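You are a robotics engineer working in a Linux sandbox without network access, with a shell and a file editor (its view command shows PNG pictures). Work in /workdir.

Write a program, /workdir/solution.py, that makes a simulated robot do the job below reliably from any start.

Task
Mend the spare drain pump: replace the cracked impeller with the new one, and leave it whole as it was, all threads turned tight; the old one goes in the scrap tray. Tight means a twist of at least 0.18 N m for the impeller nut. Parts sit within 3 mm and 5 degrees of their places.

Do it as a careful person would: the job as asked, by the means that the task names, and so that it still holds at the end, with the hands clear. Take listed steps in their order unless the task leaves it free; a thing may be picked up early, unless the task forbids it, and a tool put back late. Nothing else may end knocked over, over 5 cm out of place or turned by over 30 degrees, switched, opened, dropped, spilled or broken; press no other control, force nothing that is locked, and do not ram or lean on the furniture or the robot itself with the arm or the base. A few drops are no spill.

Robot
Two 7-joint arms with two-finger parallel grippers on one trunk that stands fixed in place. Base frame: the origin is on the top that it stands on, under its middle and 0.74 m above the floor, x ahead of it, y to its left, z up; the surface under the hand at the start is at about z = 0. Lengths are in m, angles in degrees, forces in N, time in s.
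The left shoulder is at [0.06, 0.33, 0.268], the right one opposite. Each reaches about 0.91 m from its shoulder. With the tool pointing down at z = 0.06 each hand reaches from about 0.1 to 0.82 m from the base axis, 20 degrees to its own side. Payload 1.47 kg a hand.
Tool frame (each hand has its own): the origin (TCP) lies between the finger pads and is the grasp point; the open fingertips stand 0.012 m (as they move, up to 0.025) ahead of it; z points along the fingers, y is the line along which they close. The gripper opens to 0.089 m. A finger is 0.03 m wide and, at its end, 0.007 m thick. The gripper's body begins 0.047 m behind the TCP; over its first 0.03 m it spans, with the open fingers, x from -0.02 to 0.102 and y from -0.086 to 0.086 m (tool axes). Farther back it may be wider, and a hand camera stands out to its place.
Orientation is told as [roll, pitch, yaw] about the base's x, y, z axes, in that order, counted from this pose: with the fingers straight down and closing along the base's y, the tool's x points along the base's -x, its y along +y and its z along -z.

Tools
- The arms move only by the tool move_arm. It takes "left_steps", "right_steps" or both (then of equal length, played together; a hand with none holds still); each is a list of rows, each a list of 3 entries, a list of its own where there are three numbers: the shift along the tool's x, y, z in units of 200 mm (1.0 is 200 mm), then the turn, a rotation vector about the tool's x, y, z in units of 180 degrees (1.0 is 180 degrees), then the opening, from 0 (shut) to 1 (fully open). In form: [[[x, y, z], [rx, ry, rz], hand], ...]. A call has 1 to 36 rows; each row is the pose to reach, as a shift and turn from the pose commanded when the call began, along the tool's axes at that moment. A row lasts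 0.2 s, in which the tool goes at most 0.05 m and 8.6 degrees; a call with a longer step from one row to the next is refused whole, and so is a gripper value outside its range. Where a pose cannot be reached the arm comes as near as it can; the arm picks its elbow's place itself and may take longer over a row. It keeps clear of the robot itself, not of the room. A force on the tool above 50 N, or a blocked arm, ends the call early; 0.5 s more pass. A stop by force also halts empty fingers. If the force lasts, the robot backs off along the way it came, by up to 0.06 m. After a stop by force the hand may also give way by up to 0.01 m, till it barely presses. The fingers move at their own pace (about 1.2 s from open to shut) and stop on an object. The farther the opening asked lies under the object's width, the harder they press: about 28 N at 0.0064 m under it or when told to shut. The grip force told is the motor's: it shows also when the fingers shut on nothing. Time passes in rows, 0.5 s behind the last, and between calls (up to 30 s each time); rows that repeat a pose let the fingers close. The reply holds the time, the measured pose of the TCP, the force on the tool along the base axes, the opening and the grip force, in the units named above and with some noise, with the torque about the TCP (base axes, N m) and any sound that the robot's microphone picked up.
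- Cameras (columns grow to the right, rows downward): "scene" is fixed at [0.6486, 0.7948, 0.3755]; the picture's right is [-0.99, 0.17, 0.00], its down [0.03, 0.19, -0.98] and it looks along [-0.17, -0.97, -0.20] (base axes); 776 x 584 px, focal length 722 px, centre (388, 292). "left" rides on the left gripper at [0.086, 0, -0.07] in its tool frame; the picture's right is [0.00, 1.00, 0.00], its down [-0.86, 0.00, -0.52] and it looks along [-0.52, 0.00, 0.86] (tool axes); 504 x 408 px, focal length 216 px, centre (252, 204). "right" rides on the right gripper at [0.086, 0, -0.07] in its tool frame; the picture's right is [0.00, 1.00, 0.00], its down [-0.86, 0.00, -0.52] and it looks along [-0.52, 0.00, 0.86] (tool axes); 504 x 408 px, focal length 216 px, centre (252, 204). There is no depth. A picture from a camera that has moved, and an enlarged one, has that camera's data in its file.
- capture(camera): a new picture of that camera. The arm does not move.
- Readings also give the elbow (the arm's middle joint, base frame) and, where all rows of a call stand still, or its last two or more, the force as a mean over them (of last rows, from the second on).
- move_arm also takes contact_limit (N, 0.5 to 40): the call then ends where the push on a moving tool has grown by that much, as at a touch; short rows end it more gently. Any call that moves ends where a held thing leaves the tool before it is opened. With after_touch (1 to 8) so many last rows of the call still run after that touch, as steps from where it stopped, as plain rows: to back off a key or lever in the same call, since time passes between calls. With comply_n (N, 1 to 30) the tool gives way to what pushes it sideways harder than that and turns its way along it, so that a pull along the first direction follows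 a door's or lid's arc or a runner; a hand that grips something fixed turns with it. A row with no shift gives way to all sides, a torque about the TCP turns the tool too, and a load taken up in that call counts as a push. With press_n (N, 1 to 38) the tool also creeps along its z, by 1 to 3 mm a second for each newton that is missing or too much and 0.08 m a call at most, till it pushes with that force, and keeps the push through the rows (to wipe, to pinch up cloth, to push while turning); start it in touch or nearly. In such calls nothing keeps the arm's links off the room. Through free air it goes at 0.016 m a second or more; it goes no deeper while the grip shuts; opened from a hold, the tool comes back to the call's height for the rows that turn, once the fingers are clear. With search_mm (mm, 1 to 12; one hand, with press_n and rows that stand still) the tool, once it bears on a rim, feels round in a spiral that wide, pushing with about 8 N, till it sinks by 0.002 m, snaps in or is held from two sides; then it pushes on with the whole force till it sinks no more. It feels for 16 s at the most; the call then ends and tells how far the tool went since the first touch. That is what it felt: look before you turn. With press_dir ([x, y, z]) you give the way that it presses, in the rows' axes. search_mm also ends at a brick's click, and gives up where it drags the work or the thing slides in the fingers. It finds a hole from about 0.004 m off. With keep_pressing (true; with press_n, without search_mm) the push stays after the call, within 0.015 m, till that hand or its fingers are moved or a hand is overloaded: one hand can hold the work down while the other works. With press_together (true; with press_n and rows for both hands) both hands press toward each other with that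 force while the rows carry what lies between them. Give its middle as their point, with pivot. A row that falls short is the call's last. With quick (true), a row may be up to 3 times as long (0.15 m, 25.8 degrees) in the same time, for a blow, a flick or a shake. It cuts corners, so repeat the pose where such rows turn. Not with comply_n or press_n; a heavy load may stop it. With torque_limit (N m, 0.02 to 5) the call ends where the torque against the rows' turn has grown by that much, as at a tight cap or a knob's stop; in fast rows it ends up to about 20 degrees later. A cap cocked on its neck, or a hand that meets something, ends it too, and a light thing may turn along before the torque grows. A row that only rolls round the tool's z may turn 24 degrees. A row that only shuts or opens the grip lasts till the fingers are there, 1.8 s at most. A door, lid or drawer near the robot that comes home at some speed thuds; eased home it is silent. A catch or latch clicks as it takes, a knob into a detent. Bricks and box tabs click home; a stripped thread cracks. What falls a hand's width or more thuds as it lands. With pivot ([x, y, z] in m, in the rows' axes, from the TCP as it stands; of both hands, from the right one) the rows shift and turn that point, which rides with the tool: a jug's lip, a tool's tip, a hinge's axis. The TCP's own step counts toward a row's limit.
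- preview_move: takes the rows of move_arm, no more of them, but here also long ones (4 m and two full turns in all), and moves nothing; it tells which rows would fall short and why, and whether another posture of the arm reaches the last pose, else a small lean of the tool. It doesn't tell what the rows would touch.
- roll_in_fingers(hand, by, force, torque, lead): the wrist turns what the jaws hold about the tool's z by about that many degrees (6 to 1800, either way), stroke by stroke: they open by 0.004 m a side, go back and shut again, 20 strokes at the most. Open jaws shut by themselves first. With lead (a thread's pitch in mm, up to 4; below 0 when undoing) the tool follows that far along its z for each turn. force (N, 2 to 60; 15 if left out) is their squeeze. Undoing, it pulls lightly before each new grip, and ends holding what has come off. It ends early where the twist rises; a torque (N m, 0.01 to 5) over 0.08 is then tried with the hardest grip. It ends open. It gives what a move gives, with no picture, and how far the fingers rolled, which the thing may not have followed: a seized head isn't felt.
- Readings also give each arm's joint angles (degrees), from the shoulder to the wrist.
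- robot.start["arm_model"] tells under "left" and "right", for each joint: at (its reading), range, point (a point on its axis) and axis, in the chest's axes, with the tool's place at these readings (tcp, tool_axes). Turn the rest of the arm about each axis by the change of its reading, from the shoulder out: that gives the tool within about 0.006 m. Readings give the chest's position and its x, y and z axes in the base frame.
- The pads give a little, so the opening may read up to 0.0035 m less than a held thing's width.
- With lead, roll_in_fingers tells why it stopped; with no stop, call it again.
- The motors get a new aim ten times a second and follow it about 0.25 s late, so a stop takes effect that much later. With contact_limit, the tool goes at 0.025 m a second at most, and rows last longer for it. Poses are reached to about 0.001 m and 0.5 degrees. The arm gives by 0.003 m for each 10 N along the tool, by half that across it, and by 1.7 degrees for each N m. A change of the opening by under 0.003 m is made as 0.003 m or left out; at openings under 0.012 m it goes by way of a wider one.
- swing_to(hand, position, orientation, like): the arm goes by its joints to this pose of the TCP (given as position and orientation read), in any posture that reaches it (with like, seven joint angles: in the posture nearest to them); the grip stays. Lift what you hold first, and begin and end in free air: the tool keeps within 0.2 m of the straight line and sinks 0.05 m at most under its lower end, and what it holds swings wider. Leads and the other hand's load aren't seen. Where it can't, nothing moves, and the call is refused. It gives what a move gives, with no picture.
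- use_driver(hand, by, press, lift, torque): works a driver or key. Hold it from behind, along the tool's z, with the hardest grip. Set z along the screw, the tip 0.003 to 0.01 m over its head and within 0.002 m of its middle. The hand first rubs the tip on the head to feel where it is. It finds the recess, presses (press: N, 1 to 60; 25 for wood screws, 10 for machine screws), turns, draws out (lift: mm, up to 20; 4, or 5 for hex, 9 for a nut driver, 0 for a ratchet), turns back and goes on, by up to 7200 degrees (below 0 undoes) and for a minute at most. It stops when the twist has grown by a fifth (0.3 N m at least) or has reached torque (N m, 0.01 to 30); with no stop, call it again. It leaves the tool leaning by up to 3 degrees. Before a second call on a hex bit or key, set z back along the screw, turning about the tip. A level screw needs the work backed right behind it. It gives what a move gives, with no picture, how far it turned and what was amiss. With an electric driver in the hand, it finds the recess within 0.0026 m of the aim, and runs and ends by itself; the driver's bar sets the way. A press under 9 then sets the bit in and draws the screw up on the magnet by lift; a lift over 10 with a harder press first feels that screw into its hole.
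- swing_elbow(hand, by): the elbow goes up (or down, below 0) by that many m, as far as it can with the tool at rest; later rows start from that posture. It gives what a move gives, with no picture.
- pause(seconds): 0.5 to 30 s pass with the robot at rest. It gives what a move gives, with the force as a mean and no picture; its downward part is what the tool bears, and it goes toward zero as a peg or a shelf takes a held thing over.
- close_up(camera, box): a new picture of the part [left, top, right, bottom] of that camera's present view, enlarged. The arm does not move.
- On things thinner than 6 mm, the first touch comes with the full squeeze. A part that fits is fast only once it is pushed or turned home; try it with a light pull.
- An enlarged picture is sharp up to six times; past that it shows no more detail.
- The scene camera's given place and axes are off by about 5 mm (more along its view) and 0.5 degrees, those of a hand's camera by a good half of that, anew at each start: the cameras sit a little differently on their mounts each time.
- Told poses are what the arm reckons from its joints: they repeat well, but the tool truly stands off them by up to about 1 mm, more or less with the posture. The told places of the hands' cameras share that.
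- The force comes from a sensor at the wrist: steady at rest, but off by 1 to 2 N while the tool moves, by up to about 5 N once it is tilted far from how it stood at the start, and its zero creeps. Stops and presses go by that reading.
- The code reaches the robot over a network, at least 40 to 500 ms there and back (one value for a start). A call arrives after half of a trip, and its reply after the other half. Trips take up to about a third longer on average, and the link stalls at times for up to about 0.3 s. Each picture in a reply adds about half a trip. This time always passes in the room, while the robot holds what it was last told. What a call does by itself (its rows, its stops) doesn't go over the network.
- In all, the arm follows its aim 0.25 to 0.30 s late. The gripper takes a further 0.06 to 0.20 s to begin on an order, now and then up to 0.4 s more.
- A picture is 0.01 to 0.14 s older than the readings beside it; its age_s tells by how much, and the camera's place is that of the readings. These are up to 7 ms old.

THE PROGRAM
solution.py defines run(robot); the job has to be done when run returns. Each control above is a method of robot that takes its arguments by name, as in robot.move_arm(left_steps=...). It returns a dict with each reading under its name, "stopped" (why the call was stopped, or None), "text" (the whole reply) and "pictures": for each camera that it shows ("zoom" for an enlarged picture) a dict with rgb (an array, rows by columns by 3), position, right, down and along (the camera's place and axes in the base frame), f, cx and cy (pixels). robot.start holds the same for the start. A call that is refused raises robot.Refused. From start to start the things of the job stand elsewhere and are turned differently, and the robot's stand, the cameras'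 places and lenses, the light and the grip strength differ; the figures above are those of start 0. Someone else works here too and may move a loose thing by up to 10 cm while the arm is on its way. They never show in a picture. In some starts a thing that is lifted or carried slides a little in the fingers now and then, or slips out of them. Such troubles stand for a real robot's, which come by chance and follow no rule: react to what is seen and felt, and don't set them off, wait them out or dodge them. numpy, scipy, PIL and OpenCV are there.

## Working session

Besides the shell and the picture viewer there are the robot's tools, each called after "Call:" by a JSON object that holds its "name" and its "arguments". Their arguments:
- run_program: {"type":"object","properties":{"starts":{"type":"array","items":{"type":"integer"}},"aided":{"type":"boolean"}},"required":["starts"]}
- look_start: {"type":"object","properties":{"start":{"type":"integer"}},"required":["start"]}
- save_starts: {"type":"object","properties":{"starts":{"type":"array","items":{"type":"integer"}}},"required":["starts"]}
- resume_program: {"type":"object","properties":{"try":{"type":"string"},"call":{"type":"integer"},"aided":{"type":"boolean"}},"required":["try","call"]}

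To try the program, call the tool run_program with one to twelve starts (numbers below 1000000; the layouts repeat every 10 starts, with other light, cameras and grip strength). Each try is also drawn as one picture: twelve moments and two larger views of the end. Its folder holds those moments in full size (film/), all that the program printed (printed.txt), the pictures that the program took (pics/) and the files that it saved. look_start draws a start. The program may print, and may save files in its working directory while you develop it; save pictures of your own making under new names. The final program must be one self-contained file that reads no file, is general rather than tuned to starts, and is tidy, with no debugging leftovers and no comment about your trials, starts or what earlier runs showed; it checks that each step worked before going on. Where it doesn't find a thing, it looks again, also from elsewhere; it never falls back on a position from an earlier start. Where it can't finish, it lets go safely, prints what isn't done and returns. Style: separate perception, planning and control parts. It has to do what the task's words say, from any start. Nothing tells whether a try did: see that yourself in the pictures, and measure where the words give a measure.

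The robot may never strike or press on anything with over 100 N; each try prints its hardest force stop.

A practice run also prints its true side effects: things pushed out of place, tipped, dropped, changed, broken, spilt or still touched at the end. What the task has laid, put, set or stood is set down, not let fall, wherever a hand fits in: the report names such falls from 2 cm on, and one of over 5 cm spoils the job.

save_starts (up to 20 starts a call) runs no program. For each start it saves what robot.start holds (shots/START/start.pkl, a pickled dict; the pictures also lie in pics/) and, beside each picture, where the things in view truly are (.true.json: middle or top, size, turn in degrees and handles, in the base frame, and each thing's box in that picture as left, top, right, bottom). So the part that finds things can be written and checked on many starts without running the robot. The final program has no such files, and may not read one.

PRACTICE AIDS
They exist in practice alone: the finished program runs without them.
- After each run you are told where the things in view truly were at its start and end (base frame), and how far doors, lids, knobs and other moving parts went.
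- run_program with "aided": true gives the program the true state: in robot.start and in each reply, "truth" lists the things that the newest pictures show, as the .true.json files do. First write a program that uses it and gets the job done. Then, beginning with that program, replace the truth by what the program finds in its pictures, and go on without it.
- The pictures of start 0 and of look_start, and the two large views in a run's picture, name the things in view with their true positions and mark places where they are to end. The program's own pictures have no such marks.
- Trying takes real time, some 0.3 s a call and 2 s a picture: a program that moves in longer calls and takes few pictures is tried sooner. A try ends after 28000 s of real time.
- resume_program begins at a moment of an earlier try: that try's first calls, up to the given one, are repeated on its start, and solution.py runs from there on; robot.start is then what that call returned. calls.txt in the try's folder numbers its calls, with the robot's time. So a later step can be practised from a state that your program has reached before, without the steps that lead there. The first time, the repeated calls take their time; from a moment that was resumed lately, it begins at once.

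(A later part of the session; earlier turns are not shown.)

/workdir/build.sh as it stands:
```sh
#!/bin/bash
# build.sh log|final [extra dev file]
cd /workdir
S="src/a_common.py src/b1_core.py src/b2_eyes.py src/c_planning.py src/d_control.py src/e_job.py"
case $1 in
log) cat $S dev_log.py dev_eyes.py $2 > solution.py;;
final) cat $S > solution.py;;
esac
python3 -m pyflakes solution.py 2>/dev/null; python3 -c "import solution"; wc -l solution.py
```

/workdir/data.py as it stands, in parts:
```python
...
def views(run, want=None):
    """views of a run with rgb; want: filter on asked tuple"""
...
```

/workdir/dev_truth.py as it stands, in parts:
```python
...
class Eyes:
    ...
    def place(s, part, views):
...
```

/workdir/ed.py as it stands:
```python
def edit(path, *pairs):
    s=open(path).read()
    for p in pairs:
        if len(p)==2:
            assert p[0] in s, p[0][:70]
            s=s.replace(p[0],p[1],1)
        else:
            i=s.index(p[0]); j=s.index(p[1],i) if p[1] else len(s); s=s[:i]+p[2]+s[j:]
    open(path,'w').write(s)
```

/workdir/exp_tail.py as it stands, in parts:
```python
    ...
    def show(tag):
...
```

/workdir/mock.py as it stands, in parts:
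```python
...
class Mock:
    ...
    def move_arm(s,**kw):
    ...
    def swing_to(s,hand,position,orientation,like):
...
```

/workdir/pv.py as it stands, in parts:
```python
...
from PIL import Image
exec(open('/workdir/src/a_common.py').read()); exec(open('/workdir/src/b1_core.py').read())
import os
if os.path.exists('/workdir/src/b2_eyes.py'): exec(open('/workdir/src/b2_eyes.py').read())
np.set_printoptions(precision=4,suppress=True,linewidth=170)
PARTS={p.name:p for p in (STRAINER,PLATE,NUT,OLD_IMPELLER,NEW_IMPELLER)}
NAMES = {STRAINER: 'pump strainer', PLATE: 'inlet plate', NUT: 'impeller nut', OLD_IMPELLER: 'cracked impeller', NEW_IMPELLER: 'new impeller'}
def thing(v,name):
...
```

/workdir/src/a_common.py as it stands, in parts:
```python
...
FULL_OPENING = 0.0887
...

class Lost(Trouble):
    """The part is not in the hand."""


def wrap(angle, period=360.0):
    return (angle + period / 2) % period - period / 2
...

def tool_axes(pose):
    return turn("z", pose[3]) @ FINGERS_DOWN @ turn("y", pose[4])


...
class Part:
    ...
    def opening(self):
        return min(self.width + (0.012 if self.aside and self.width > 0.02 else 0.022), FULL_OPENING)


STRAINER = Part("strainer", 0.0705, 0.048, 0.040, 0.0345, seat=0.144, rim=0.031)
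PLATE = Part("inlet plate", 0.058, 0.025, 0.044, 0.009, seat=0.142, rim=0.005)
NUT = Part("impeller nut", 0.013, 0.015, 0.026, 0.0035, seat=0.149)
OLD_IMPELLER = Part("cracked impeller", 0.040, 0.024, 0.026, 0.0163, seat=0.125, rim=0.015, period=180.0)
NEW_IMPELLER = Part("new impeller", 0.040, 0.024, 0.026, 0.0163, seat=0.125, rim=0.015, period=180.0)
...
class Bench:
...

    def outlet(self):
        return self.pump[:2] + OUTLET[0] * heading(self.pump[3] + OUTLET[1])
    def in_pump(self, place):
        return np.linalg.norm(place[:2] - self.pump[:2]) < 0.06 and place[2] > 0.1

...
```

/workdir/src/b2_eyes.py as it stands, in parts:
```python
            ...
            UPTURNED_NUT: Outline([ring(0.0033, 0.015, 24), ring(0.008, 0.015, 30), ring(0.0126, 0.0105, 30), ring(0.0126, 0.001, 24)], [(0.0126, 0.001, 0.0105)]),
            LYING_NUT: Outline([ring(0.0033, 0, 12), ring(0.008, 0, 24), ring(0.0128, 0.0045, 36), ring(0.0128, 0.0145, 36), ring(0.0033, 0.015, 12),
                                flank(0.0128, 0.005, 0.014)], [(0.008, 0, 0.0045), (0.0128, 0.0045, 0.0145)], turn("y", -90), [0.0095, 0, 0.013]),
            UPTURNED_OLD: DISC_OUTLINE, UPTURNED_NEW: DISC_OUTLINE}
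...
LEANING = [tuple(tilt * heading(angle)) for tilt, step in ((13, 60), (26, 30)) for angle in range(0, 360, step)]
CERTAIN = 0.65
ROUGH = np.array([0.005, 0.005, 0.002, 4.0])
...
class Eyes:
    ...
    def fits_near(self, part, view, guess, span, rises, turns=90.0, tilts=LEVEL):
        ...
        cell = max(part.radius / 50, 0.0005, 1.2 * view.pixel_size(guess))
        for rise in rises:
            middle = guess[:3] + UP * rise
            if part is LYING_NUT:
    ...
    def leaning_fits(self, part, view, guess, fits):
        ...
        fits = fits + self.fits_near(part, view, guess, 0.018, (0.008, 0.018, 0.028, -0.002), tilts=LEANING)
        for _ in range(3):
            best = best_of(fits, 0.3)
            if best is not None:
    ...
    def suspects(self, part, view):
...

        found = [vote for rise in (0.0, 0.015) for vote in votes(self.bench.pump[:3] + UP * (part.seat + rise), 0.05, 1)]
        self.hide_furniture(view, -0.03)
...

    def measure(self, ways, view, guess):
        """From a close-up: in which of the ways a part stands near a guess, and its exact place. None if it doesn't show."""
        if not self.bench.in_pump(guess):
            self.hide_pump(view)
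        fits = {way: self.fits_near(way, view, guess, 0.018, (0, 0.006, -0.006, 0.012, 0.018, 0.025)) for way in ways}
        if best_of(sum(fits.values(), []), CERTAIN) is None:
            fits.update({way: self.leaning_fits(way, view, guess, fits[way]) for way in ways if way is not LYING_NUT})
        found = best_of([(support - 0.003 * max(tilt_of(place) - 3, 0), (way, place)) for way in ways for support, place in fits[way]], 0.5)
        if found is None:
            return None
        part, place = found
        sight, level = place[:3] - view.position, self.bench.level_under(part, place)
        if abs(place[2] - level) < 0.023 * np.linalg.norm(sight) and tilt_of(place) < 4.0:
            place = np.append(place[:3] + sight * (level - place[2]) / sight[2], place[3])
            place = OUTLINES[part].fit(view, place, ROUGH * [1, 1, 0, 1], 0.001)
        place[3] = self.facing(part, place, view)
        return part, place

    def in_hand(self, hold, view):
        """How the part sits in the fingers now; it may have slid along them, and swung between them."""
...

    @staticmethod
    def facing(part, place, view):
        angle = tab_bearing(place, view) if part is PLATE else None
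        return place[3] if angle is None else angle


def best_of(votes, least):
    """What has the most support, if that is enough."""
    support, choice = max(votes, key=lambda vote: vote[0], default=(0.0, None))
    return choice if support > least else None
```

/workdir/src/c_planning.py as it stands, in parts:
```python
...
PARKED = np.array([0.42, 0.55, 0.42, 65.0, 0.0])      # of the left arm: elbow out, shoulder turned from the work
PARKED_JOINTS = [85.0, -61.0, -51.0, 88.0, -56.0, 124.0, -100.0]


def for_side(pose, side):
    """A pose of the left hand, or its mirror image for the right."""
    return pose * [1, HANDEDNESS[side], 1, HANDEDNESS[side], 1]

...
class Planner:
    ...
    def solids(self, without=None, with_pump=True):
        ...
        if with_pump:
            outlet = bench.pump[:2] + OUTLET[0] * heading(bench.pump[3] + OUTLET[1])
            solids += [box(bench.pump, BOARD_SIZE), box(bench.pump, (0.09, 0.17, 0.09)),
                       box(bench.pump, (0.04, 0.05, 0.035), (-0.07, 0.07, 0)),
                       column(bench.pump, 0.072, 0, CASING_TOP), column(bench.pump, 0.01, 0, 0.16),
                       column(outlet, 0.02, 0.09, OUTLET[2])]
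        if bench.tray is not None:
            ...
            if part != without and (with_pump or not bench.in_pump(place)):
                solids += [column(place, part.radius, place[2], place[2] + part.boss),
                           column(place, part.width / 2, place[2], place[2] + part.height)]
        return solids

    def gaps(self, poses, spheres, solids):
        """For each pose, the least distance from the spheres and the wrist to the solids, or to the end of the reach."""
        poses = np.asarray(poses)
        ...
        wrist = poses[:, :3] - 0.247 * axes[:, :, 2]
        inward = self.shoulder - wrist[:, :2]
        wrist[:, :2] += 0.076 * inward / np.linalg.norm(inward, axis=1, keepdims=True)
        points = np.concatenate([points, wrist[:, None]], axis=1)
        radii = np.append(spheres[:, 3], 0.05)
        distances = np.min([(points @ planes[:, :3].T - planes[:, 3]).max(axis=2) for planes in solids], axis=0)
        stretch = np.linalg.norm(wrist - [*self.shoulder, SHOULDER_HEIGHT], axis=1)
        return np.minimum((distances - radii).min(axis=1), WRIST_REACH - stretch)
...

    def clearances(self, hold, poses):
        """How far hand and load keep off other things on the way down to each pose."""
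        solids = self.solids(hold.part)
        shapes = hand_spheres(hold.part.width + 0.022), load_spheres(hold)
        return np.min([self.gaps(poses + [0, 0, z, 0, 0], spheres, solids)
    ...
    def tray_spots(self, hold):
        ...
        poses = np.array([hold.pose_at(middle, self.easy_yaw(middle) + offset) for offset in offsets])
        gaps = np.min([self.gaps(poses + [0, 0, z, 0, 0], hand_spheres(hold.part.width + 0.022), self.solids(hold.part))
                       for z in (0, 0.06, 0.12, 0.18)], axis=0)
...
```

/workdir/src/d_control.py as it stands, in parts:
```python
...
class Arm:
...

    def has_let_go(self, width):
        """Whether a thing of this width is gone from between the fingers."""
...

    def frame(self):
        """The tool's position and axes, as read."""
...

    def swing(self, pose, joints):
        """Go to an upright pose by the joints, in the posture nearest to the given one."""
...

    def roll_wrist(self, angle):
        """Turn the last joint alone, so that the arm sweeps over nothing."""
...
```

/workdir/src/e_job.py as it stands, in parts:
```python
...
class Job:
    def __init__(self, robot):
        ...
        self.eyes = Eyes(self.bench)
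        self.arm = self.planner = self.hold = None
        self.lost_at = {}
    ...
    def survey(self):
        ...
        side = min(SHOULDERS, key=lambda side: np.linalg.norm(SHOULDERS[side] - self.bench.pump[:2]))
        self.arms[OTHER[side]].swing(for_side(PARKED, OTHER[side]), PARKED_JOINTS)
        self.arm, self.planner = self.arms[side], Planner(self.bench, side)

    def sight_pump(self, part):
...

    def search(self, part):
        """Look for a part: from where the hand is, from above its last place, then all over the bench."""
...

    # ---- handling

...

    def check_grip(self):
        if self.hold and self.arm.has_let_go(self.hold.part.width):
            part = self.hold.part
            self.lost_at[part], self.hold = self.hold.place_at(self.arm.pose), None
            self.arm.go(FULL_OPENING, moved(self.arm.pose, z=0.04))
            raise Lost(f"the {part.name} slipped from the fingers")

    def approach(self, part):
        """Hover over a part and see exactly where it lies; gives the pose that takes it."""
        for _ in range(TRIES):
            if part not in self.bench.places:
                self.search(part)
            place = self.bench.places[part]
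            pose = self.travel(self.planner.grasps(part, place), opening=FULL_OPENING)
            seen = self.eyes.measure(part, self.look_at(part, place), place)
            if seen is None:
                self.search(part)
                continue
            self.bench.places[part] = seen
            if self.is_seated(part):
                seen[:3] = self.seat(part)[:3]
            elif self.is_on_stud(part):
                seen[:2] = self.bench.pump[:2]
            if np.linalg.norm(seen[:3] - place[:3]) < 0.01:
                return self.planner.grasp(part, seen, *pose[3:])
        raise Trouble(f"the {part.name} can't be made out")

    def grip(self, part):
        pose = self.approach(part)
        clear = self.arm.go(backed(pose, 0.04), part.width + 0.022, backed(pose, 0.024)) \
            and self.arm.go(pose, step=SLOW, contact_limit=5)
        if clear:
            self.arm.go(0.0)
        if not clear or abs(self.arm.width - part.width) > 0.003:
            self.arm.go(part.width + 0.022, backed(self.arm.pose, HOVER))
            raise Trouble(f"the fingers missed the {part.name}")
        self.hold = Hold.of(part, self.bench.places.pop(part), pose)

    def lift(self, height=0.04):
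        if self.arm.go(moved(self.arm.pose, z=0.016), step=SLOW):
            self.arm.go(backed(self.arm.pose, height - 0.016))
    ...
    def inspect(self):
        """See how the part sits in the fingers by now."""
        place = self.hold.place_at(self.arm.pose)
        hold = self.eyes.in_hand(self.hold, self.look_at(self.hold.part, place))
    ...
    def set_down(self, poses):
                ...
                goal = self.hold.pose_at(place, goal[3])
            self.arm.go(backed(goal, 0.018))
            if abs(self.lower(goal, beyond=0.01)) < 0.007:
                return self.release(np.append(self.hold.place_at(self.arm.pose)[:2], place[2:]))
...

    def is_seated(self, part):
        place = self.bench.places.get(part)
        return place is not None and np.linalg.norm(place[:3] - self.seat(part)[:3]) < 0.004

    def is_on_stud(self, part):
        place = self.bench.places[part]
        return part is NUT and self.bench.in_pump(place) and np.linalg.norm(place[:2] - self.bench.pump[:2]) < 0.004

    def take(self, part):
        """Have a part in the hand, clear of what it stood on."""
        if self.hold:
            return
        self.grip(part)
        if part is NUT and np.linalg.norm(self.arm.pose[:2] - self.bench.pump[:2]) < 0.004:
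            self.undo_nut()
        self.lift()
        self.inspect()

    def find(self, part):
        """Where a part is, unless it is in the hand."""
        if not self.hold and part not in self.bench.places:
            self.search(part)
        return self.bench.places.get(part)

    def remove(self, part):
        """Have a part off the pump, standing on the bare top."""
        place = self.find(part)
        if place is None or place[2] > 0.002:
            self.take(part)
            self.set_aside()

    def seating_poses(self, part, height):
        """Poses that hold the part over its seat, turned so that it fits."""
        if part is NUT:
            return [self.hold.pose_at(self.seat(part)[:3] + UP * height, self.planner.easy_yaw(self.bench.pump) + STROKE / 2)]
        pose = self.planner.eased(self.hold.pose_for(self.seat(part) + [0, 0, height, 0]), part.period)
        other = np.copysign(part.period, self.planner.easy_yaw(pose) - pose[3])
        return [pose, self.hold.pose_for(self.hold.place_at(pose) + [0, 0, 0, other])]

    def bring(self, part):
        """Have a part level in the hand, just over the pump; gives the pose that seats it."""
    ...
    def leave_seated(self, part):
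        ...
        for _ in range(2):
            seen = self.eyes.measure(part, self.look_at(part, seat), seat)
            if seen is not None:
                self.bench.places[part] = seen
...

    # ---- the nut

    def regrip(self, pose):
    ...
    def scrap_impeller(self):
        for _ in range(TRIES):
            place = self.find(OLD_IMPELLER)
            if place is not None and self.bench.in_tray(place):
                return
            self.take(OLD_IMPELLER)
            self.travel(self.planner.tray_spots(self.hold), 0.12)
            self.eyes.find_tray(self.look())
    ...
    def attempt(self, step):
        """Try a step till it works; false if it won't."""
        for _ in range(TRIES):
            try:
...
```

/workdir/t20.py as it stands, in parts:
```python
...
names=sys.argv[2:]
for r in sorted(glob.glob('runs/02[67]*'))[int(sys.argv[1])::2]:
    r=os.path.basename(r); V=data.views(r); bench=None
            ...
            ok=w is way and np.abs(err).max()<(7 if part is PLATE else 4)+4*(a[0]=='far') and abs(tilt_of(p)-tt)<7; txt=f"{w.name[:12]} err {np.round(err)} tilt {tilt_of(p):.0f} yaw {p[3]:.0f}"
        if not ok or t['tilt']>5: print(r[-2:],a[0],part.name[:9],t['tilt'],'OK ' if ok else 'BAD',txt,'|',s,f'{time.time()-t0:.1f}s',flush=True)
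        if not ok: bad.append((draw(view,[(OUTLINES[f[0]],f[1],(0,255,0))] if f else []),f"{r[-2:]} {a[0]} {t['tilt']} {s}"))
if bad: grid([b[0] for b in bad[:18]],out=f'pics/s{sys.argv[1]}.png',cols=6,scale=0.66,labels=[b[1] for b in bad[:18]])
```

View /workdir/pics/s2.png

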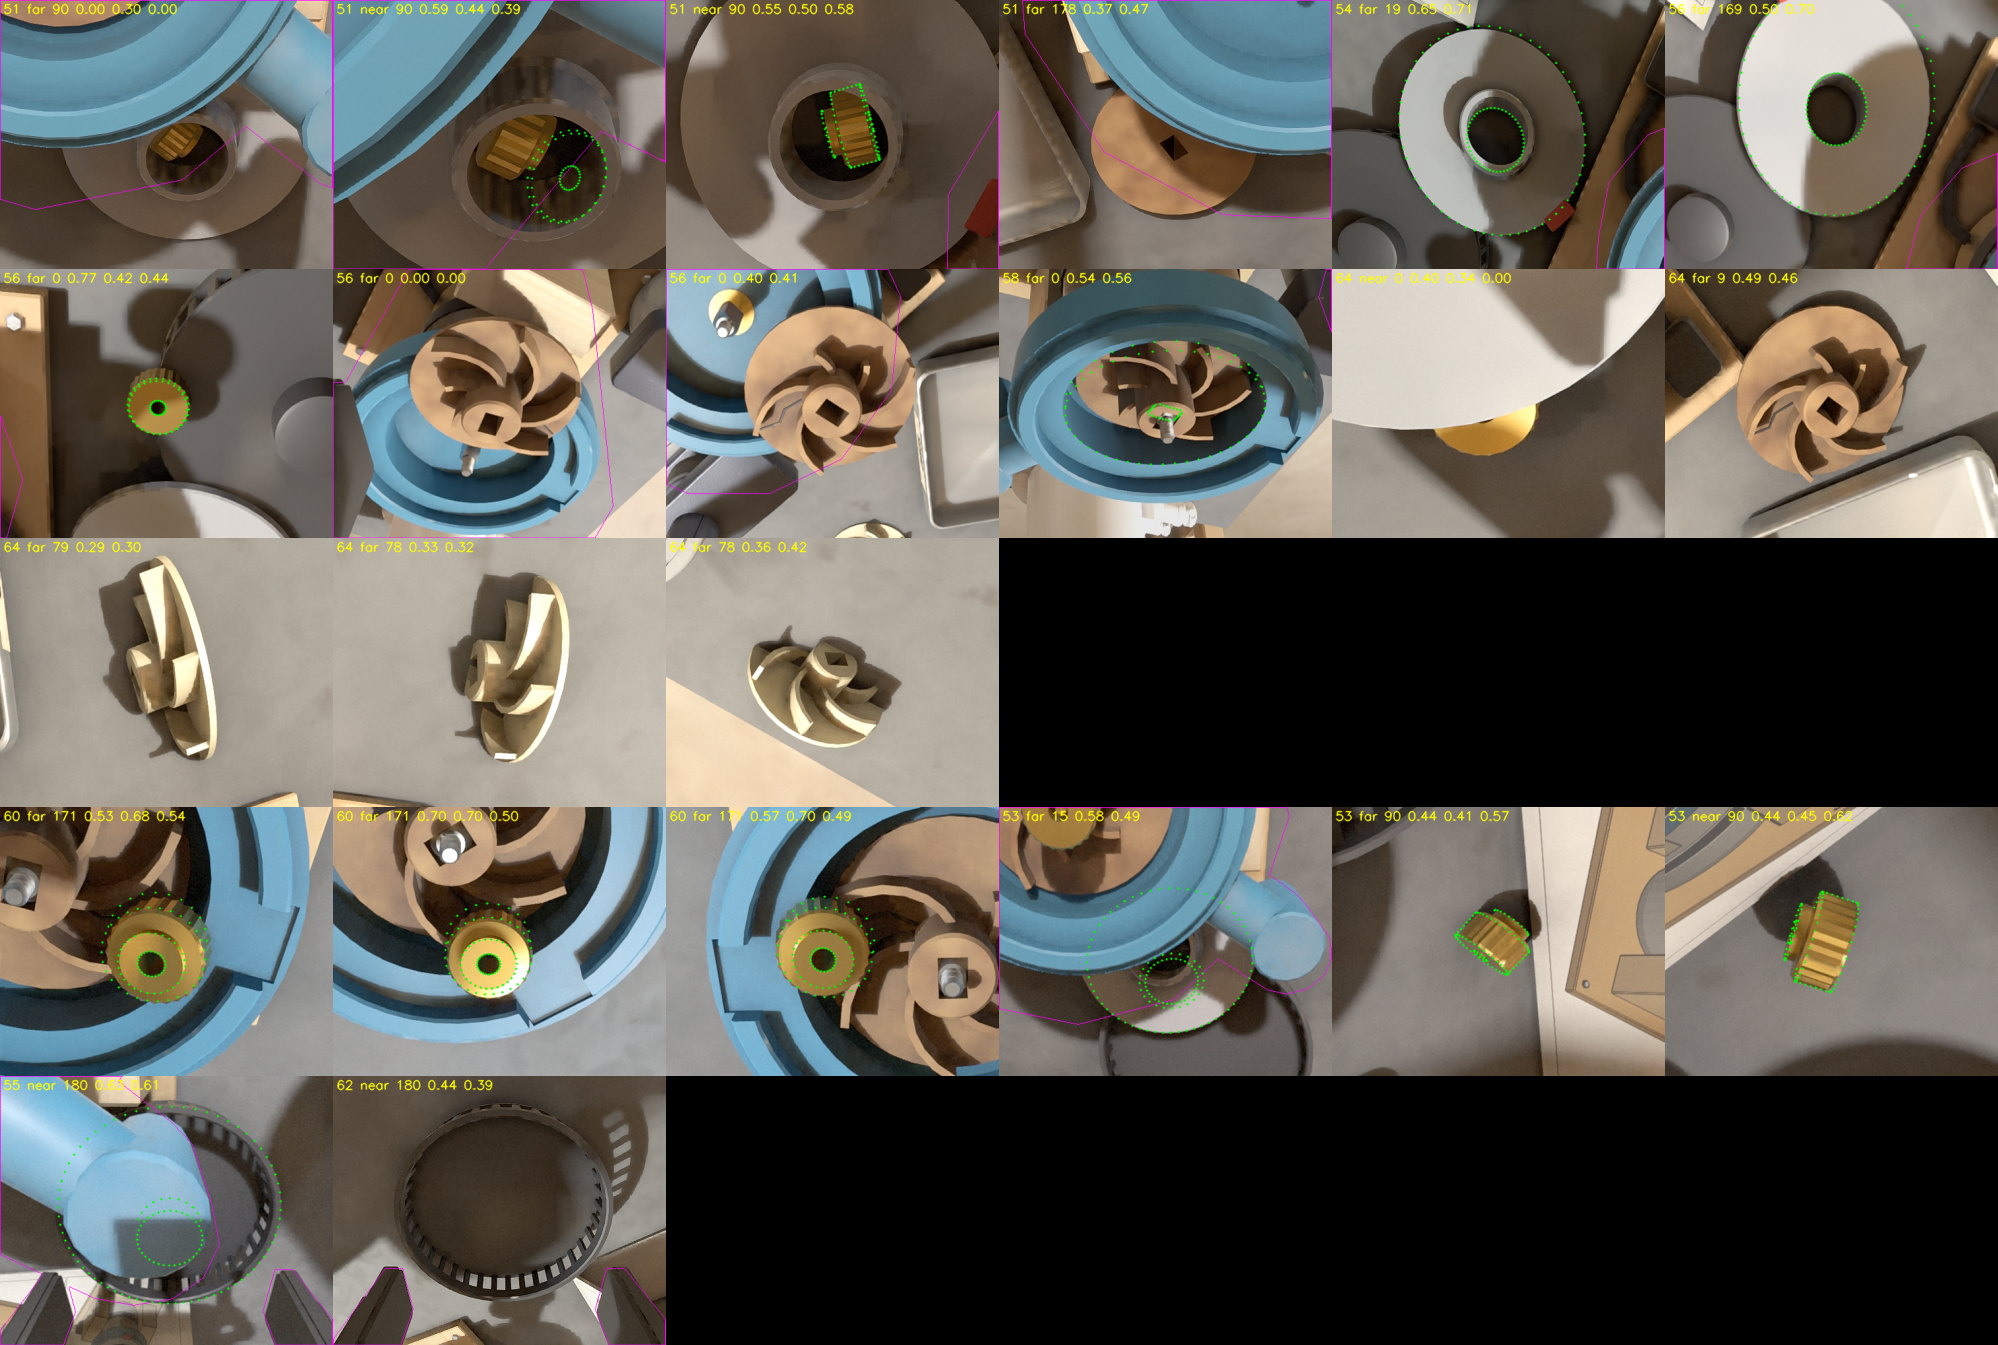

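```bash
cd /workdir; cat > t22.py <<'EOF'
from pv import *
import itertools
V=[]
for r,p in [('026_start51',[0.242,0.119,0,55.,0,0]),('027_start53',[0.338,0.001,0,20.,0,0])]:
    V+=[(mk(v,v['mount']),np.array(p)) for v in data.views(r,lambda a:a[0] in('near','far') and a[1]=='impeller nut')]
for R,a,b,c in itertools.product((0.0128,0.0131),(0.004,0.0045),(0.0145,0.015),(0.008,)):
    o=Outline([ring(0.0033, 0, 12), ring(c, 0, 24), ring(R, a, 36), ring(R, b, 36), ring(0.0033, 0.015, 12), flank(R, 0.005, 0.014)], [(c, 0, a), (R, a, b)], turn("y", -90), [0.0095, 0, 0.013])
    S=[];Z=[]
    for v,p in V:
        q=o.fit(v,p,LOOSE*[1,1,1,2,0,0],0.001); q=o.fit(v,q,LOOSE*[3,3,3,2,0,0],0.0005); S.append(o.support(q,v)); Z.append(q[2]/np.linalg.norm(q[:3]-v.position))
    print(R,a,b,c,np.mean(S).round(3),np.round(np.array(Z)*100,1))
EOF
python3 t22.py
cat > t23.py <<'EOF'
from pv import *
import sys,glob,pickle,time
bad=[]
for r in sorted(glob.glob('runs/02[67]*'))[int(sys.argv[1])::2]:
    r=os.path.basename(r); line={}
    for v in data.views(r,lambda a:a[0]=='locate'):
        part=PARTS[v['asked'][0][1]]; t=thing(v,NAMES[part])
        if not t or 'bench' not in v or t['centre'][2]<0.003: continue
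        e=Eyes(Bench(**pickle.loads(v['bench']))); view=mk(v,v['mount']); c=np.array(t['centre']); t0=time.time()
        S=e.suspects(part,view); px=view.project(c)
        if c[2]>0.1: view=mk(v,v['mount'])
        vis=np.isfinite(view.colours(c+ring(part.radius*.8,0,12)[:,:3])[:,0]).mean()
        d=[np.linalg.norm((s[:3]+UP*part.height/2-c)*[1,1,.5]) for s in S]; rank=next((k for k,x in enumerate(d) if x<0.022),None)
        line.setdefault((part.name[:10],t['tilt']),[]).append(f'{rank}/{len(S)}v{vis:.1f}')
        if (rank is None or rank>2) and vis>0.7:
            im=draw(view); cv2.circle(im,tuple(px.astype(int)),int(1.5*part.radius/view.pixel_size(c)),(0,255,0),1)
            for k,s in enumerate(S[:4]): cv2.putText(im,str(k),tuple(view.project(s[:3]).astype(int)),0,0.5,(255,0,0),2)
            bad.append((im,f"{r[-2:]} {part.name} {t['tilt']} {rank}"))
    for k,x in line.items(): print(r[-2:],*k,*x,f'{time.time()-t0:.1f}s',flush=True)
if bad: grid([b[0] for b in bad[:12]],out=f'pics/s{sys.argv[1]}.png',cols=4,labels=[b[1] for b in bad[:12]])
EOF
python3 - <<'EOF'
from ed import edit
edit('src/a_common.py',('< 0.06 and place[2] > 0.1','< 0.1 and place[2] > 0.1'))
edit('src/b2_eyes.py',('for rise in (0.0, 0.015) for vote in votes(self.bench.pump[:3] + UP * (part.seat + rise), 0.05, 1)]','for level in (part.seat, CASING_TOP + 0.004) for vote in votes(self.bench.pump[:3] + UP * level, 0.07, 1)]'))
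EOF
export OMP_NUM_THREADS=1; (python3 t23.py 0 > o0.txt 2>&1 &  python3 t23.py 1 > o1.txt 2>&1; wait); cat o0.txt o1.txt | sort -k2,2 -s
```

```text
0.0128 0.004 0.0145 0.008 0.594 [ 0.4 -1.8  0.5 -0.2 -1.7 -0.2  0.8  1.7 -0.4 -0.8 -0.8 -0.4]
0.0128 0.004 0.015 0.008 0.609 [-0.9  1.3  0.2  1.3  1.1 -2.8  1.   0.8  1.3 -2.2 -1.  -0.4]
0.0128 0.0045 0.0145 0.008 0.613 [ 0.5  0.7  2.1 -1.  -0.3 -2.2  0.8  1.1 -2.2 -0.1 -1.4 -0.3]
0.0128 0.0045 0.015 0.008 0.582 [-0.4 -1.   0.2 -1.3 -2.3 -2.   0.7  0.3  0.5 -0.5  1.6 -0.5]
0.0131 0.004 0.0145 0.008 0.622 [-0.4 -1.   2.2 -0.7 -1.4 -0.1 -0.5  1.2 -0.3 -0.6 -0.3 -2. ]
0.0131 0.004 0.015 0.008 0.594 [-0.8  0.6 -0.5  0.9 -0.  -2.7 -0.7 -0.   0.5 -0.8  0.1 -3.1]
0.0131 0.0045 0.0145 0.008 0.62 [-0.6 -1.5  2.1 -0.7 -1.2 -0.9 -0.8  0.3 -0.4 -1.3 -0.2 -2.2]
0.0131 0.0045 0.015 0.008 0.607 [-1.3 -0.5 -0.5 -1.9  0.3 -3.3 -0.9 -0.2  0.3 -1.2 -0.2 -2.1]
51 cracked im 178 0/11v1.0 0/14v1.0 0/6v1.0 None/11v0.2 0.8s
54 cracked im 16 0/3v1.0 0/2v1.0 0/2v1.0 0/5v1.0 0.8s
56 cracked im 0 0/4v1.0 0/4v1.0 0/3v1.0 0/3v1.0 0.8s
58 cracked im 0 0/4v1.0 0/4v1.0 0/2v1.0 0/4v1.0 0.7s
64 cracked im 9 0/5v1.0 0/3v1.0 0/4v1.0 0/1v1.0 0.8s
53 cracked im 0 0/12v1.0 0/8v1.0 0/8v1.0 0/6v1.0 0.8s
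59 cracked im 0 0/9v1.0 0/7v1.0 0/5v1.0 0/4v1.0 0.8s
51 impeller n 90 0/14v1.0 0/13v1.0 0/14v1.0 None/13v0.0 0.8s
54 impeller n 0 0/13v1.0 0/13v1.0 0/13v1.0 0/13v1.0 0.8s
56 impeller n 0 0/14v1.0 0/13v1.0 0/14v1.0 0/13v1.0 0.8s
58 impeller n 180 3/14v1.0 None/14v0.2 0/13v1.0 0/13v1.0 0.7s
64 impeller n 0 0/13v1.0 0/13v1.0 0/14v1.0 0/13v1.0 0.8s
60 impeller n 171 0/13v1.0 0/13v1.0 0/13v1.0 0/5v1.0 0.0s
53 impeller n 90 0/13v1.0 0/13v0.6 0/14v1.0 0/13v1.0 0.8s
59 impeller n 0 0/14v1.0 0/13v1.0 0/13v1.0 0/13v1.0 0.8s
70 impeller n 180 0/13v1.0 0/13v1.0 0/13v1.0 0/3v1.0 0.0s
51 inlet plat 9 0/15v0.8 0/16v0.8 0/18v0.8 None/16v0.3 0.8s
54 inlet plat 19 0/14v1.0 0/14v1.0 2/22v1.0 0/11v0.6 0.8s
56 inlet plat 169 0/14v1.0 0/18v1.0 0/16v1.0 0/10v0.4 0.8s
58 inlet plat 0 0/14v1.0 0/16v1.0 None/21v0.2 0/12v1.0 0.7s
61 inlet plat 180 0/16v1.0 0/14v1.0 0/20v1.0 0/13v0.7 0.6s
64 inlet plat 180 0/14v1.0 0/20v1.0 0/23v0.5 0/12v1.0 0.8s
60 inlet plat 151 0/19v1.0 0/14v1.0 0/18v1.0 2/11v1.0 0.0s
53 inlet plat 0 0/13v1.0 0.8s
53 inlet plat 15 0/18v0.8 0/17v0.7 3/19v0.7 4/12v0.2 0.8s
55 inlet plat 15 2/20v1.0 0/17v1.0 0/16v1.0 0/24v1.0 0.6s
59 inlet plat 0 0/21v1.0 0/18v1.0 0/13v1.0 0/17v1.0 0.8s
51 new impell 0 0/13v1.0 0/9v1.0 0/9v1.0 0/11v1.0 0.8s
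58 new impell 9 0/11v1.0 0/17v1.0 0/17v1.0 0/18v1.0 0.7s
64 new impell 78 7/18v1.0 8/16v1.0 0/10v1.0 0.8s
53 new impell 0 None/11v0.0 0/11v1.0 0/9v1.0 0.8s
59 new impell 13 None/6v0.2 0/8v1.0 0/10v1.0 0/16v1.0 0.8s
51 strainer 180 0/16v0.4 0/12v0.6 None/14v0.2 0/16v1.0 0.8s
54 strainer 0 0/20v0.9 0/17v1.0 0/15v1.0 0/18v1.0 0.8s
56 strainer 0 0/13v1.0 0/9v1.0 0/14v1.0 0/4v1.0 0.8s
58 strainer 169 0/18v0.5 0/21v0.8 0/19v0.8 0/19v0.8 0.7s
61 strainer 180 0/9v1.0 0/15v1.0 None/20v0.1 0/15v0.8 0.6s
64 strainer 180 0/14v1.0 0/19v1.0 None/21v0.0 0/14v0.6 0.8s
60 strainer 0 0/12v1.0 0.0s
53 strainer 180 0/14v1.0 0/16v1.0 0/19v0.7 0/12v0.7 0.8s
55 strainer 180 0/18v1.0 0/14v1.0 0/13v1.0 0/11v0.8 0.6s
59 strainer 6 0/13v1.0 0/20v1.0 0/18v1.0 0/16v1.0 0.8s
62 strainer 180 0/12v1.0 0/13v1.0 None/19v0.3 0/15v1.0 0.6s
70 strainer 0 0/15v1.0 0/13v1.0 0/16v1.0 0/9v1.0 0.0s
```

```bash
cd /workdir; cat kin.py; python3 - <<'EOF'
import pickle,glob
s=pickle.load(open(sorted(glob.glob('shots/*/start.pkl'))[0],'rb')); m=s['arm_model']['left']
print(m if not isinstance(m,dict) else {k:v for k,v in m.items()})
EOF
grep -h " w 0.00" runs/025*/log.txt | head -3 | cut -c1-220
```

```text
import numpy as np, util
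from scipy.spatial.transform import Rotation as Rot
from scipy.optimize import least_squares
d=util.start(3); FD=np.diag([-1.,1,-1])
def fk(h,q):
    m=d['arm_model'][h]; P=np.array(m['point'])+d['chest position'];A=np.array(m['axis']);at=np.array(m['at'])
    R=np.eye(3);t=np.zeros(3);pts=[]
    for i in range(7):
        pts.append(R@P[i]+t)
        r=Rot.from_rotvec(A[i]/np.linalg.norm(A[i])*np.radians(q[i]-at[i])).as_matrix()
        t=R@(P[i]-r@P[i])+t; R=R@r
    return R@(np.array(m['tcp'])+d['chest position'])+t, R@np.array(m['tool_axes']).T, np.array(pts)
if __name__=='__main__':
  for tgt in [(0.40,-0.58,0.40),(0.35,-0.62,0.40),(0.42,-0.55,0.42),(0.3,-0.68,0.4)]:
    for j1 in (85,100):
        def res(x):
            p,R,_=fk('right',[j1,*x,-100]); return np.r_[p-tgt,R[:2,2]*0.3]
        r=least_squares(res,[-40,-60,105,-30,100])
        q=[j1,*r.x,-100]; p,R,pts=fk('right',q)
        print(tgt,np.round(q),round(r.cost,6),'elbow',pts[3],Rot.from_matrix(R@FD).as_euler('xyz',degrees=True))
{'at': [58.23, -17.84, -19.13, 98.3, -5.81, 98.7, -141.02], 'range': [[-175.0, 175.0], [-116.0, 118.0], [-175.0, 175.0], [-3.0, 181.0], [-175.0, 175.0], [-95.0, 178.0], [-175.0, 175.0]], 'point': [[0.06, 0.33, 0.0], [0.06, 0.33, 0.0], [0.0127, 0.4063, 0.279], [0.0522, 0.3752, 0.2941], [0.3112, 0.1751, 0.4214], [0.3112, 0.1751, 0.4214], [0.37, 0.1273, 0.3242]], 'axis': [[0.0, 0.0, -1.0], [0.8501, 0.5266, 0.0], [0.1613, -0.2604, -0.9519], [0.6388, 0.7628, -0.1004], [-0.7676, 0.6234, -0.1488], [0.6304, 0.7763, -0.0002], [0.0021, -0.0014, 1.0]], 'slides': [False, False, False, False, False, False, False], 'tcp': [0.3697, 0.1275, 0.1744], 'tool_axes': [[-1.0, 0.0018, 0.0021], [0.0018, 1.0, 0.0014], [-0.0021, 0.0014, -1.0]]}
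```

```bash
cd /workdir; cat > e2.py <<'EOF'
from ed import edit
edit('src/a_common.py',
('''FULL_OPENING)


STRAINER =''','''FULL_OPENING)

    def is_held_at(self, opening):
        return (0.2 * self.width if self.fallen else self.width - 0.004) < opening < self.width + 0.004


STRAINER ='''),
('''def tool_axes(pose):
    return turn("z", pose[3]) @ FINGERS_DOWN @ turn("y", pose[4])''','''def tool_axes(pose, roll=0.0):
    return turn("z", pose[3]) @ FINGERS_DOWN @ turn("y", pose[4]) @ turn("z", roll)'''),
('''    def outlet(''','''    def way_of(self, part):
        """The way in which a part stands, if its place is known."""
        return next((way for way in part.ways if way in self.places), None)

    def outlet('''),
)
edit('src/b2_eyes.py',
('ring(0.0128, 0.0045, 36), ring(0.0128, 0.0145, 36), ring(0.0033, 0.015, 12)', 'ring(0.013, 0.0042, 36), ring(0.013, 0.0146, 36), ring(0.0033, 0.015, 12)'),
('flank(0.0128, 0.005, 0.014)], [(0.008, 0, 0.0045), (0.0128, 0.0045, 0.0145)]','flank(0.013, 0.005, 0.014)], [(0.008, 0, 0.0042), (0.013, 0.0042, 0.0146)]'),
('        for rise in rises:\n','        for rise in rises[::3] if part is LYING_NUT else rises:\n'),
('    def measure(','    def in_hand(','''    def measure(self, ways, view, guess):
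        """From a close-up of a part near a guess: (support, (the way in which it stands, its exact place))."""
        if not self.bench.in_pump(guess):
            self.hide_pump(view)
        fits = {way: self.fits_near(way, view, guess, 0.018, (0, 0.006, -0.006, 0.012, 0.018, 0.025)) for way in ways}
        if best_of(sum(fits.values(), []), CERTAIN) is None:
            fits.update({way: self.leaning_fits(way, view, guess, fits[way]) for way in ways if way is not LYING_NUT})
        votes = [(support - 0.003 * max(tilt_of(place) - 3, 0), way, place) for way in ways for support, place in fits[way]]
        support, part, place = max(votes, key=lambda vote: vote[0], default=(0.0, ways[0], guess))
        sight, level = place[:3] - view.position, self.bench.level_under(part, place)
        if abs(place[2] - level) < (0.035 if part is LYING_NUT else 0.023) * np.linalg.norm(sight) and tilt_of(place) < 4.0:
            place = np.append(place[:3] + sight * (level - place[2]) / sight[2], place[3])
            place = OUTLINES[part].fit(view, place, ROUGH * [1, 1, 0, 1], 0.001)
        return support, (part, np.array([*place[:3], self.facing(part, place, view), *place[4:]]))

'''),
('CERTAIN = 0.65','LIKELY, CERTAIN = 0.5, 0.65'),
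)
edit('src/c_planning.py',
('PARKED_JOINTS = [85.0, -61.0, -51.0, 88.0, -56.0, 124.0, -100.0]\n','''PARKED_JOINTS = [85.0, -61.0, -51.0, 88.0, -56.0, 124.0, -100.0]
MEETING = np.array([0.36, 0.14, 0.39, 280.0, 0.0])    # where the left hand offers a part to the right, and its yaw there
MEETING_JOINTS = [92.0, -25.0, -64.0, 136.0, 78.0, 69.0, -34.0]
TIPPING = (-18.0, 60.0)                               # leans at which a fallen nut is taken and stood down
LINE_OF_SIGHT = np.array([[0.086 * share, 0.0, 0.07 - 0.14 * share, 0.012] for share in np.linspace(0.2, 0.9, 8)])
'''),
('''            outlet = bench.pump[:2] + OUTLET[0] * heading(bench.pump[3] + OUTLET[1])
''',''),
('column(outlet, 0.02','column(bench.outlet(), 0.02'),
('''                solids += [column(place, part.radius, place[2], place[2] + part.boss),
                           column(place, part.width / 2, place[2], place[2] + part.height)]
''','''                tiers = [(part.radius, part.height)] if part.fallen else [(part.radius, part.boss), (part.width / 2, part.height)]
                for radius, height in tiers:
                    top, slant = place[:3] + height * stance(place)[:, 2], radius * np.sin(np.radians(tilt_of(place)))
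                    solids.append(column(top, radius, place[2] - slant, top[2] + slant))
'''),
('''        """For each pose, the least distance from the spheres and the wrist to the solids, or to the end of the reach."""''',
'''        """For each pose, the least distance from the spheres and the wrist to the solids, the top, or the end of the reach."""'''),
('''        inward = self.shoulder - wrist[:, :2]
        wrist[:, :2] += 0.076 * inward / np.linalg.norm(inward, axis=1, keepdims=True)
''','''        inward = ([*self.shoulder, 0.0] - wrist) * [1, 1, 0]
        inward -= axes[:, :, 2] * (inward * axes[:, :, 2]).sum(axis=1, keepdims=True)
        wrist += 0.076 * inward / np.linalg.norm(inward, axis=1, keepdims=True)
'''),
('''        stretch = np''','''        distances = np.where(radii >= 0.02, np.minimum(distances, points[..., 2] + 0.01), distances)
        stretch = np'''),
('    @staticmethod\n    def grasp(','    def clearances(','''    @staticmethod
    def grasp(part, place, yaw, lean=0.0):
        """The pose that takes a part. Leant against it, the fingers hold it nearer their tips' lower corner."""
        pose = np.array([*place[:3], yaw, lean])
        axes, normal = tool_axes(pose), stance(place)[:, 2]
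        against = lean_against(place, axes)
        shift = np.sign(against) * np.interp(abs(against), [4, 12, 28, 50], [0, 0.006, 0.007, 0.012])
        if part.fallen is NUT:
            shift = max(shift, 0.003)
        depth = part.boss + (0.0135 * np.sign(against) - shift) * np.sin(np.radians(against))
        across = axes[:, 1] - normal * (axes[:, 1] @ normal)
        pose[:3] += depth * normal + part.aside * across + shift * axes[:, 0] - tip_reach(part.width) * axes[:, 2]
        return pose

    def awkwardness(self, part, place, pose):
        """How ill a grasp suits the part, and what is to be done with it."""
        axes = tool_axes(pose)
        cost = abs(lean_against(place, axes) - TIPPING[0] * (part.fallen is NUT)) / 6 + 15 * abs(axes[:, 1] @ stance(place)[:, 2])
        if part is PLATE:
            cost += max(abs(wrap(pose[3] + 180 - place[3])) - 60, 0) / 50
        if part is LYING_NUT:
            cost += min(abs(wrap(pose[3] - place[3])) / 8, 4 + abs(wrap(pose[3] - place[3], 90)) / 15)
        if self.bench.in_pump(place):
            cost += 100 * abs(axes[:2, 1] @ (place[:2] - self.bench.pump[:2]))
        return cost

    def grasps(self, part, place):
        """Grasps that are clear of other things, the likeliest first."""
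        in_pump = self.bench.in_pump(place)
        spheres, solids = hand_spheres(part.opening), self.solids(part, not in_pump)
        easy = self.easy_yaw(place)
        found = []
        for lean, offset in product((0, 12, -12) if in_pump else (0, 12, -12, 20, -18, 28, -28, 38, 48), range(-180, 181, 20)):
            yaw = easy + offset + wrap(place[3] - easy, 20.0) * (part is LYING_NUT)
            pose = self.grasp(part, place, yaw, lean - lean_against(place, tool_axes([0, 0, 0, yaw, 0])) * (tilt_of(place) > 4))
            hover = backed(pose, HOVER)
            way = between([pose, hover, moved(hover, z=0.12)], 0.03)
            gap = min(self.gaps(way, spheres[4:], solids).min(), self.gaps(way, spheres, solids).min() + 0.01)
            if gap > 0.005:
                unseen = self.gaps([hover], LINE_OF_SIGHT, solids)[0] < 0
                found.append((self.awkwardness(part, place, pose) + abs(offset) / 150 + 3 * unseen - 100 * min(gap, 0.025), pose))
        return [pose for _, pose in sorted(found, key=lambda item: item[0])]

'''),
('shapes = hand_spheres(hold.part.width + 0.022)','shapes = hand_spheres(hold.part.opening)'),
('hand_spheres(hold.part.width + 0.022), self.solids','hand_spheres(hold.part.opening), self.solids'),
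)
edit('src/d_control.py',
('    def has_let_go(','    def frame(','''    def holds(self, part):
        return part.is_held_at(self.width) and "left the tool" not in (self.reading["stopped"] or "")

'''),
('    def swing(self','    def roll_wrist','''    def swing(self, pose, joints, roll=0.0):
        """Go to a pose by the joints, in the posture nearest to the given one."""
        orientation = Rotation.from_matrix(tool_axes(pose, roll) @ FINGERS_DOWN).as_euler("xyz", degrees=True)
        self.reading = self.robot.swing_to(hand=self.side, position=pose[:3].tolist(),
                                           orientation=orientation.tolist(), like=[float(q) for q in joints])
        self.aim, self.pose = self.frame(), pose
        self.pose = self.measured() * [1, 1, 1, 1, 0]

    def nudge(self, opening, ahead=0.0, roll=0.0, **options):
        """Set the opening, then go along the fingers or roll about them; false if something ended the move early."""
        count = int(np.ceil(max(abs(ahead) / 0.01, abs(roll) / 12, 8 * ("comply_n" in options))))
        rows = [[[0.0, 0.0, share * ahead / 0.2], [0.0, 0.0, share * roll / 180], opening / FULL_OPENING]
                for share in np.linspace(0, 1, count + 1).tolist()]
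        self.opening = opening
        return not self.note(self.robot.move_arm(**{f"{self.side}_steps": rows}, **options))["stopped"]

'''),
)
edit('src/e_job.py',
('''        self.arms[OTHER[side]].swing(for_side(PARKED, OTHER[side]), PARKED_JOINTS)
        self.arm, self.planner = self.arms[side], Planner(self.bench, side)
''','''        self.arm, self.helper, self.planner = self.arms[side], self.arms[OTHER[side]], Planner(self.bench, side)
        self.park_helper()

    def park_helper(self):
        self.helper.swing(for_side(PARKED, self.helper.side), PARKED_JOINTS)
'''),
('self.arm = self.planner =','self.arm = self.helper = self.planner ='),
('    def search(','    # ---- handling','''    def measure(self, ways, guess):
        """(the way in which a part stands near a guess, its place), or (None, None) if it doesn't show there."""
        return best_of([self.eyes.measure(ways, self.look_at(ways[0], guess), guess)], LIKELY) or (None, None)

    def search(self, part):
        """Look for a part: from where the hand is, from above its last place, then all over the bench."""
        last = self.lost_at[part] = self.bench.places.pop(self.bench.way_of(part), self.lost_at.get(part))
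        votes = []
        for count, pose in enumerate([None, *self.planner.lookouts(last)]):
            if pose is not None:
                try:
                    self.travel([pose], 0.0, FULL_OPENING)
                except Trouble:
                    continue
            for point in self.eyes.suspects(part, self.look())[:3]:
                guess = np.append(point[:3], last[3])
                votes.append(self.eyes.measure(part.ways, self.look_at(part, guess), guess))
                found = best_of(votes, max(CERTAIN - 0.04 * count, LIKELY))
                if found:
                    self.bench.places.update([found])
                    return
        raise Trouble(f"the {part.name} is nowhere to be seen")

    def find(self, part):
        """The way in which a part stands, and where."""
        if self.bench.way_of(part) is None:
            self.search(part)
        way = self.bench.way_of(part)
        return way, self.bench.places[way]

'''),
('    def check_grip(','    def lift(','''    def check_grip(self):
        if self.hold and not self.arm.holds(self.hold.part):
            part = self.hold.part.upright
            self.lost_at[part], self.hold = self.hold.place_at(self.arm.pose), None
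            self.arm.go(FULL_OPENING, moved(self.arm.pose, z=0.04))
            raise Trouble(f"the {part.name} slipped from the fingers")

    def approach(self, part):
        """Hover over a part and see exactly how it lies; gives the pose that takes it."""
        for count in range(TRIES):
            way, place = self.find(part)
            pose = self.travel(self.planner.grasps(way, place), opening=FULL_OPENING)
            seen_way, seen = self.measure(part.ways if part in self.lost_at else [part], place[:4])
            if seen is None:
                self.search(part)
                continue
            del self.bench.places[way]
            self.bench.places[seen_way] = seen
            if self.is_seated(part):
                seen = self.bench.places[part] = np.append(self.seat(part)[:3], seen[3])
            elif seen_way is NUT and self.is_on_stud(seen):
                seen = self.bench.places[part] = np.append(self.bench.pump[:2], seen[2:4])
            turned = np.abs(stance(seen) - stance(place))[:, 0 if way is LYING_NUT else 2].max()
            if seen_way is way and np.linalg.norm(seen[:3] - place[:3]) < 0.01 and turned < 0.15 * (1 + count):
                return self.planner.grasp(way, seen, *pose[3:])
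        raise Trouble(f"the {part.name} can't be made out")

    def grip(self, part, place, pose):
        """Close the fingers on a part; false if they miss it."""
        clear = self.arm.go(backed(pose, 0.04), part.opening, backed(pose, 0.024))
        if clear and not self.arm.go(pose, step=SLOW, contact_limit=5):
            clear = np.linalg.norm(self.arm.pose[:3] - pose[:3]) < 0.0045
            pose = backed(self.arm.pose, 0.003)
            self.arm.go(pose)
        if clear and self.arm.go(0.0) and self.arm.holds(part):
            self.hold = Hold.of(part, place, pose)
        else:
            self.arm.go(part.opening, backed(self.arm.pose, HOVER))
        return self.hold is not None

'''),
('''        """See how the part sits in the fingers by now."""
''','''        """See how the part sits in the fingers by now; false if that doesn't show."""
        if self.hold.part.fallen or abs(self.hold.lean) > 40:
            return False
'''),
('self.arm.go(part.width + 0.022, backed(self.arm.pose, HOVER))\n\n    def set_down','self.arm.go(part.opening, backed(self.arm.pose, HOVER))\n\n    def set_down'),
('''        for _ in range(3):
            goal = self.travel(poses)''','''        for slack in (0.007, 0.007, 0.012, 0.02):
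            goal = self.travel(poses)'''),
('''            self.arm.go(backed(goal, 0.018))
            if abs(self.lower(goal, beyond=0.01)) < 0.007:''','''            self.arm.go(moved(goal, z=0.018))
            if -0.007 < self.lower(goal, beyond=0.01) < slack:'''),
('    def is_seated(','    def seating_poses','''    def is_seated(self, part):
        place = self.bench.places.get(part)
        return place is not None and np.linalg.norm(place[:3] - self.seat(part)[:3]) + np.radians(tilt_of(place)) * part.radius / 2 < 0.004

    def is_on_stud(self, place):
        return self.bench.in_pump(place) and np.linalg.norm(place[:2] - self.bench.pump[:2]) < 0.004

    def pick(self, part):
        """Have a part in the hand, any way up, clear of what it stood on."""
        if self.hold:
            return
        pose = self.approach(part)
        way, place = self.find(part)
        if not self.grip(way, place, pose):
            raise Trouble(f"the fingers missed the {way.name}")
        del self.bench.places[way]
        if way is NUT and self.is_on_stud(place):
            self.undo_nut()
        self.lift()
        self.inspect()

    def take(self, part):
        """Have a part upright in the hand; one that has fallen over is stood upright first."""
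        for _ in range(TRIES):
            self.pick(part)
            if self.hold.part is part:
                return
            if part is NUT:
                self.tip_nut()
            elif abs(self.hold.lean) < 15:
                self.turn_over()
            self.set_aside()
        raise Trouble(f"the {part.name} won't stand upright")

    def remove(self, part):
        """Have a part off the pump, on the bare top."""
        if self.hold or self.find(part)[1][2] > 0.002:
            self.pick(part)
            self.set_aside()

'''),
('''            seen = self.eyes.measure(part, self.look_at(part, seat), seat)
''','''            _, seen = self.measure([part], seat)
'''),
('    # ---- the nut\n','''    # ---- parts that have fallen over

    def tip_nut(self):
        """Plan to stand the nut down with the hand leant the other way: that tips it by a quarter turn."""
        hold = self.hold
        if hold.lean < TIPPING[0] / 2 and (hold.part is UPTURNED_NUT or abs(wrap(hold.yaw)) < 25):
            self.hold = hold.tipped(NUT if hold.part is LYING_NUT else LYING_NUT, TIPPING[1])

    def turn_over(self):
        """The helper takes the upturned part by its rim, rolls it over and gives it back."""
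        fallen, part, helper = self.hold.part, self.hold.part.upright, self.helper
        meeting, roll = for_side(MEETING, self.arm.side), -90.0 * HANDEDNESS[helper.side]
        pose = self.travel([self.hold.pose_at(meeting, meeting[3])], 0.0)
        place, rim_middle = self.hold.place_at(pose), meeting[2] + part.height - part.rim / 2
        opening, stand_off = part.rim + 0.026, 0.05
        pinch = backed(np.array([*meeting[:2], rim_middle, meeting[3], 90.0]), part.radius - 0.02 + tip_reach(part.rim))
        helper.swing(backed(pinch, stand_off), MEETING_JOINTS, roll)
        if helper.nudge(opening) and helper.nudge(opening, stand_off, contact_limit=4) \\
                and helper.nudge(0.0, comply_n=4) and abs(helper.width - part.rim) < 0.004:
            above, self.lost_at[part], self.hold = moved(pose, z=0.11), place, None
            self.arm.go(fallen.opening, above)
            helper.nudge(0.0, roll=2 * roll)
            if not self.take_back(part, np.array([*meeting[:2], helper.read("position")[2] - part.rim / 2, meeting[3]])):
                self.arm.go(above)
                helper.nudge(0.0, roll=-2 * roll)
                self.grip(fallen, place, pose)
        helper.nudge(opening)
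        helper.nudge(opening, -stand_off - 0.02)
        self.park_helper()
        if not self.hold:
            raise Trouble(f"the {part.name} slipped from the fingers")

    def take_back(self, part, place):
        """Take a part by its boss from the helper; false if that won't work."""
        yaw = place[3]
        for _ in range(3):
            self.arm.go(FULL_OPENING, backed(self.planner.grasp(part, place, yaw), HOVER))
            _, seen = self.measure([part], place[:4])
            place = place if seen is None else seen
            if self.grip(part, place, self.planner.grasp(part, place, yaw)):
                return True
        return False

    # ---- the nut
'''),
('''            place = self.find(OLD_IMPELLER)
            if place is not None and self.bench.in_tray(place):
                return
            self.take(OLD_IMPELLER)
''','''            if not self.hold and self.bench.in_tray(self.find(OLD_IMPELLER)[1]):
                return
            self.pick(OLD_IMPELLER)
'''),
('''till it works; false if it won't."""
        for _ in range(TRIES):''','''till it works; false if it won't."""
        for _ in range(2 * TRIES):'''),
)
edit('src/a_common.py',('''class Lost(Trouble):
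    """The part is not in the hand."""


''',''))
EOF
python3 e2.py; grep -n "Lost\|has_let_go\|0.022\b" src/*.py | cut -c1-160; ./build.sh final; grep -h -o " w -\?0.0[0-9]\? g [-0-9.]*\| w 0.00[0-9]* g [-0-9.]*" runs/02[45]*/log.txt | sort | uniq -c | head
```

```text
src/a_common.py:115:        return min(self.width + (0.012 if self.aside and self.width > 0.02 else 0.022), FULL_OPENING)
src/b1_core.py:14:    shapes = [corners((-0.03, 0.022), (-0.06, 0.06), (-0.049, -0.06))]
src/b2_eyes.py:73:            PLATE: Outline([ring(0.0576, 0.005, 60), ring(0.0177, 0.0252, 36), ring(0.0215, 0.0251, 24)], [(0.022, 0, 0.025)]),
src/c_planning.py:53:        spheres += [(0, s * (half + 0.006), tip - 0.022, 0.014), (0, s * (half + 0.010), tip - 0.046, 0.018),
src/c_planning.py:54:                    (0, s * (0.035 + opening / 3), -0.066, 0.022), (0, s * 0.025, -0.090, 0.040),
1779 solution.py
```

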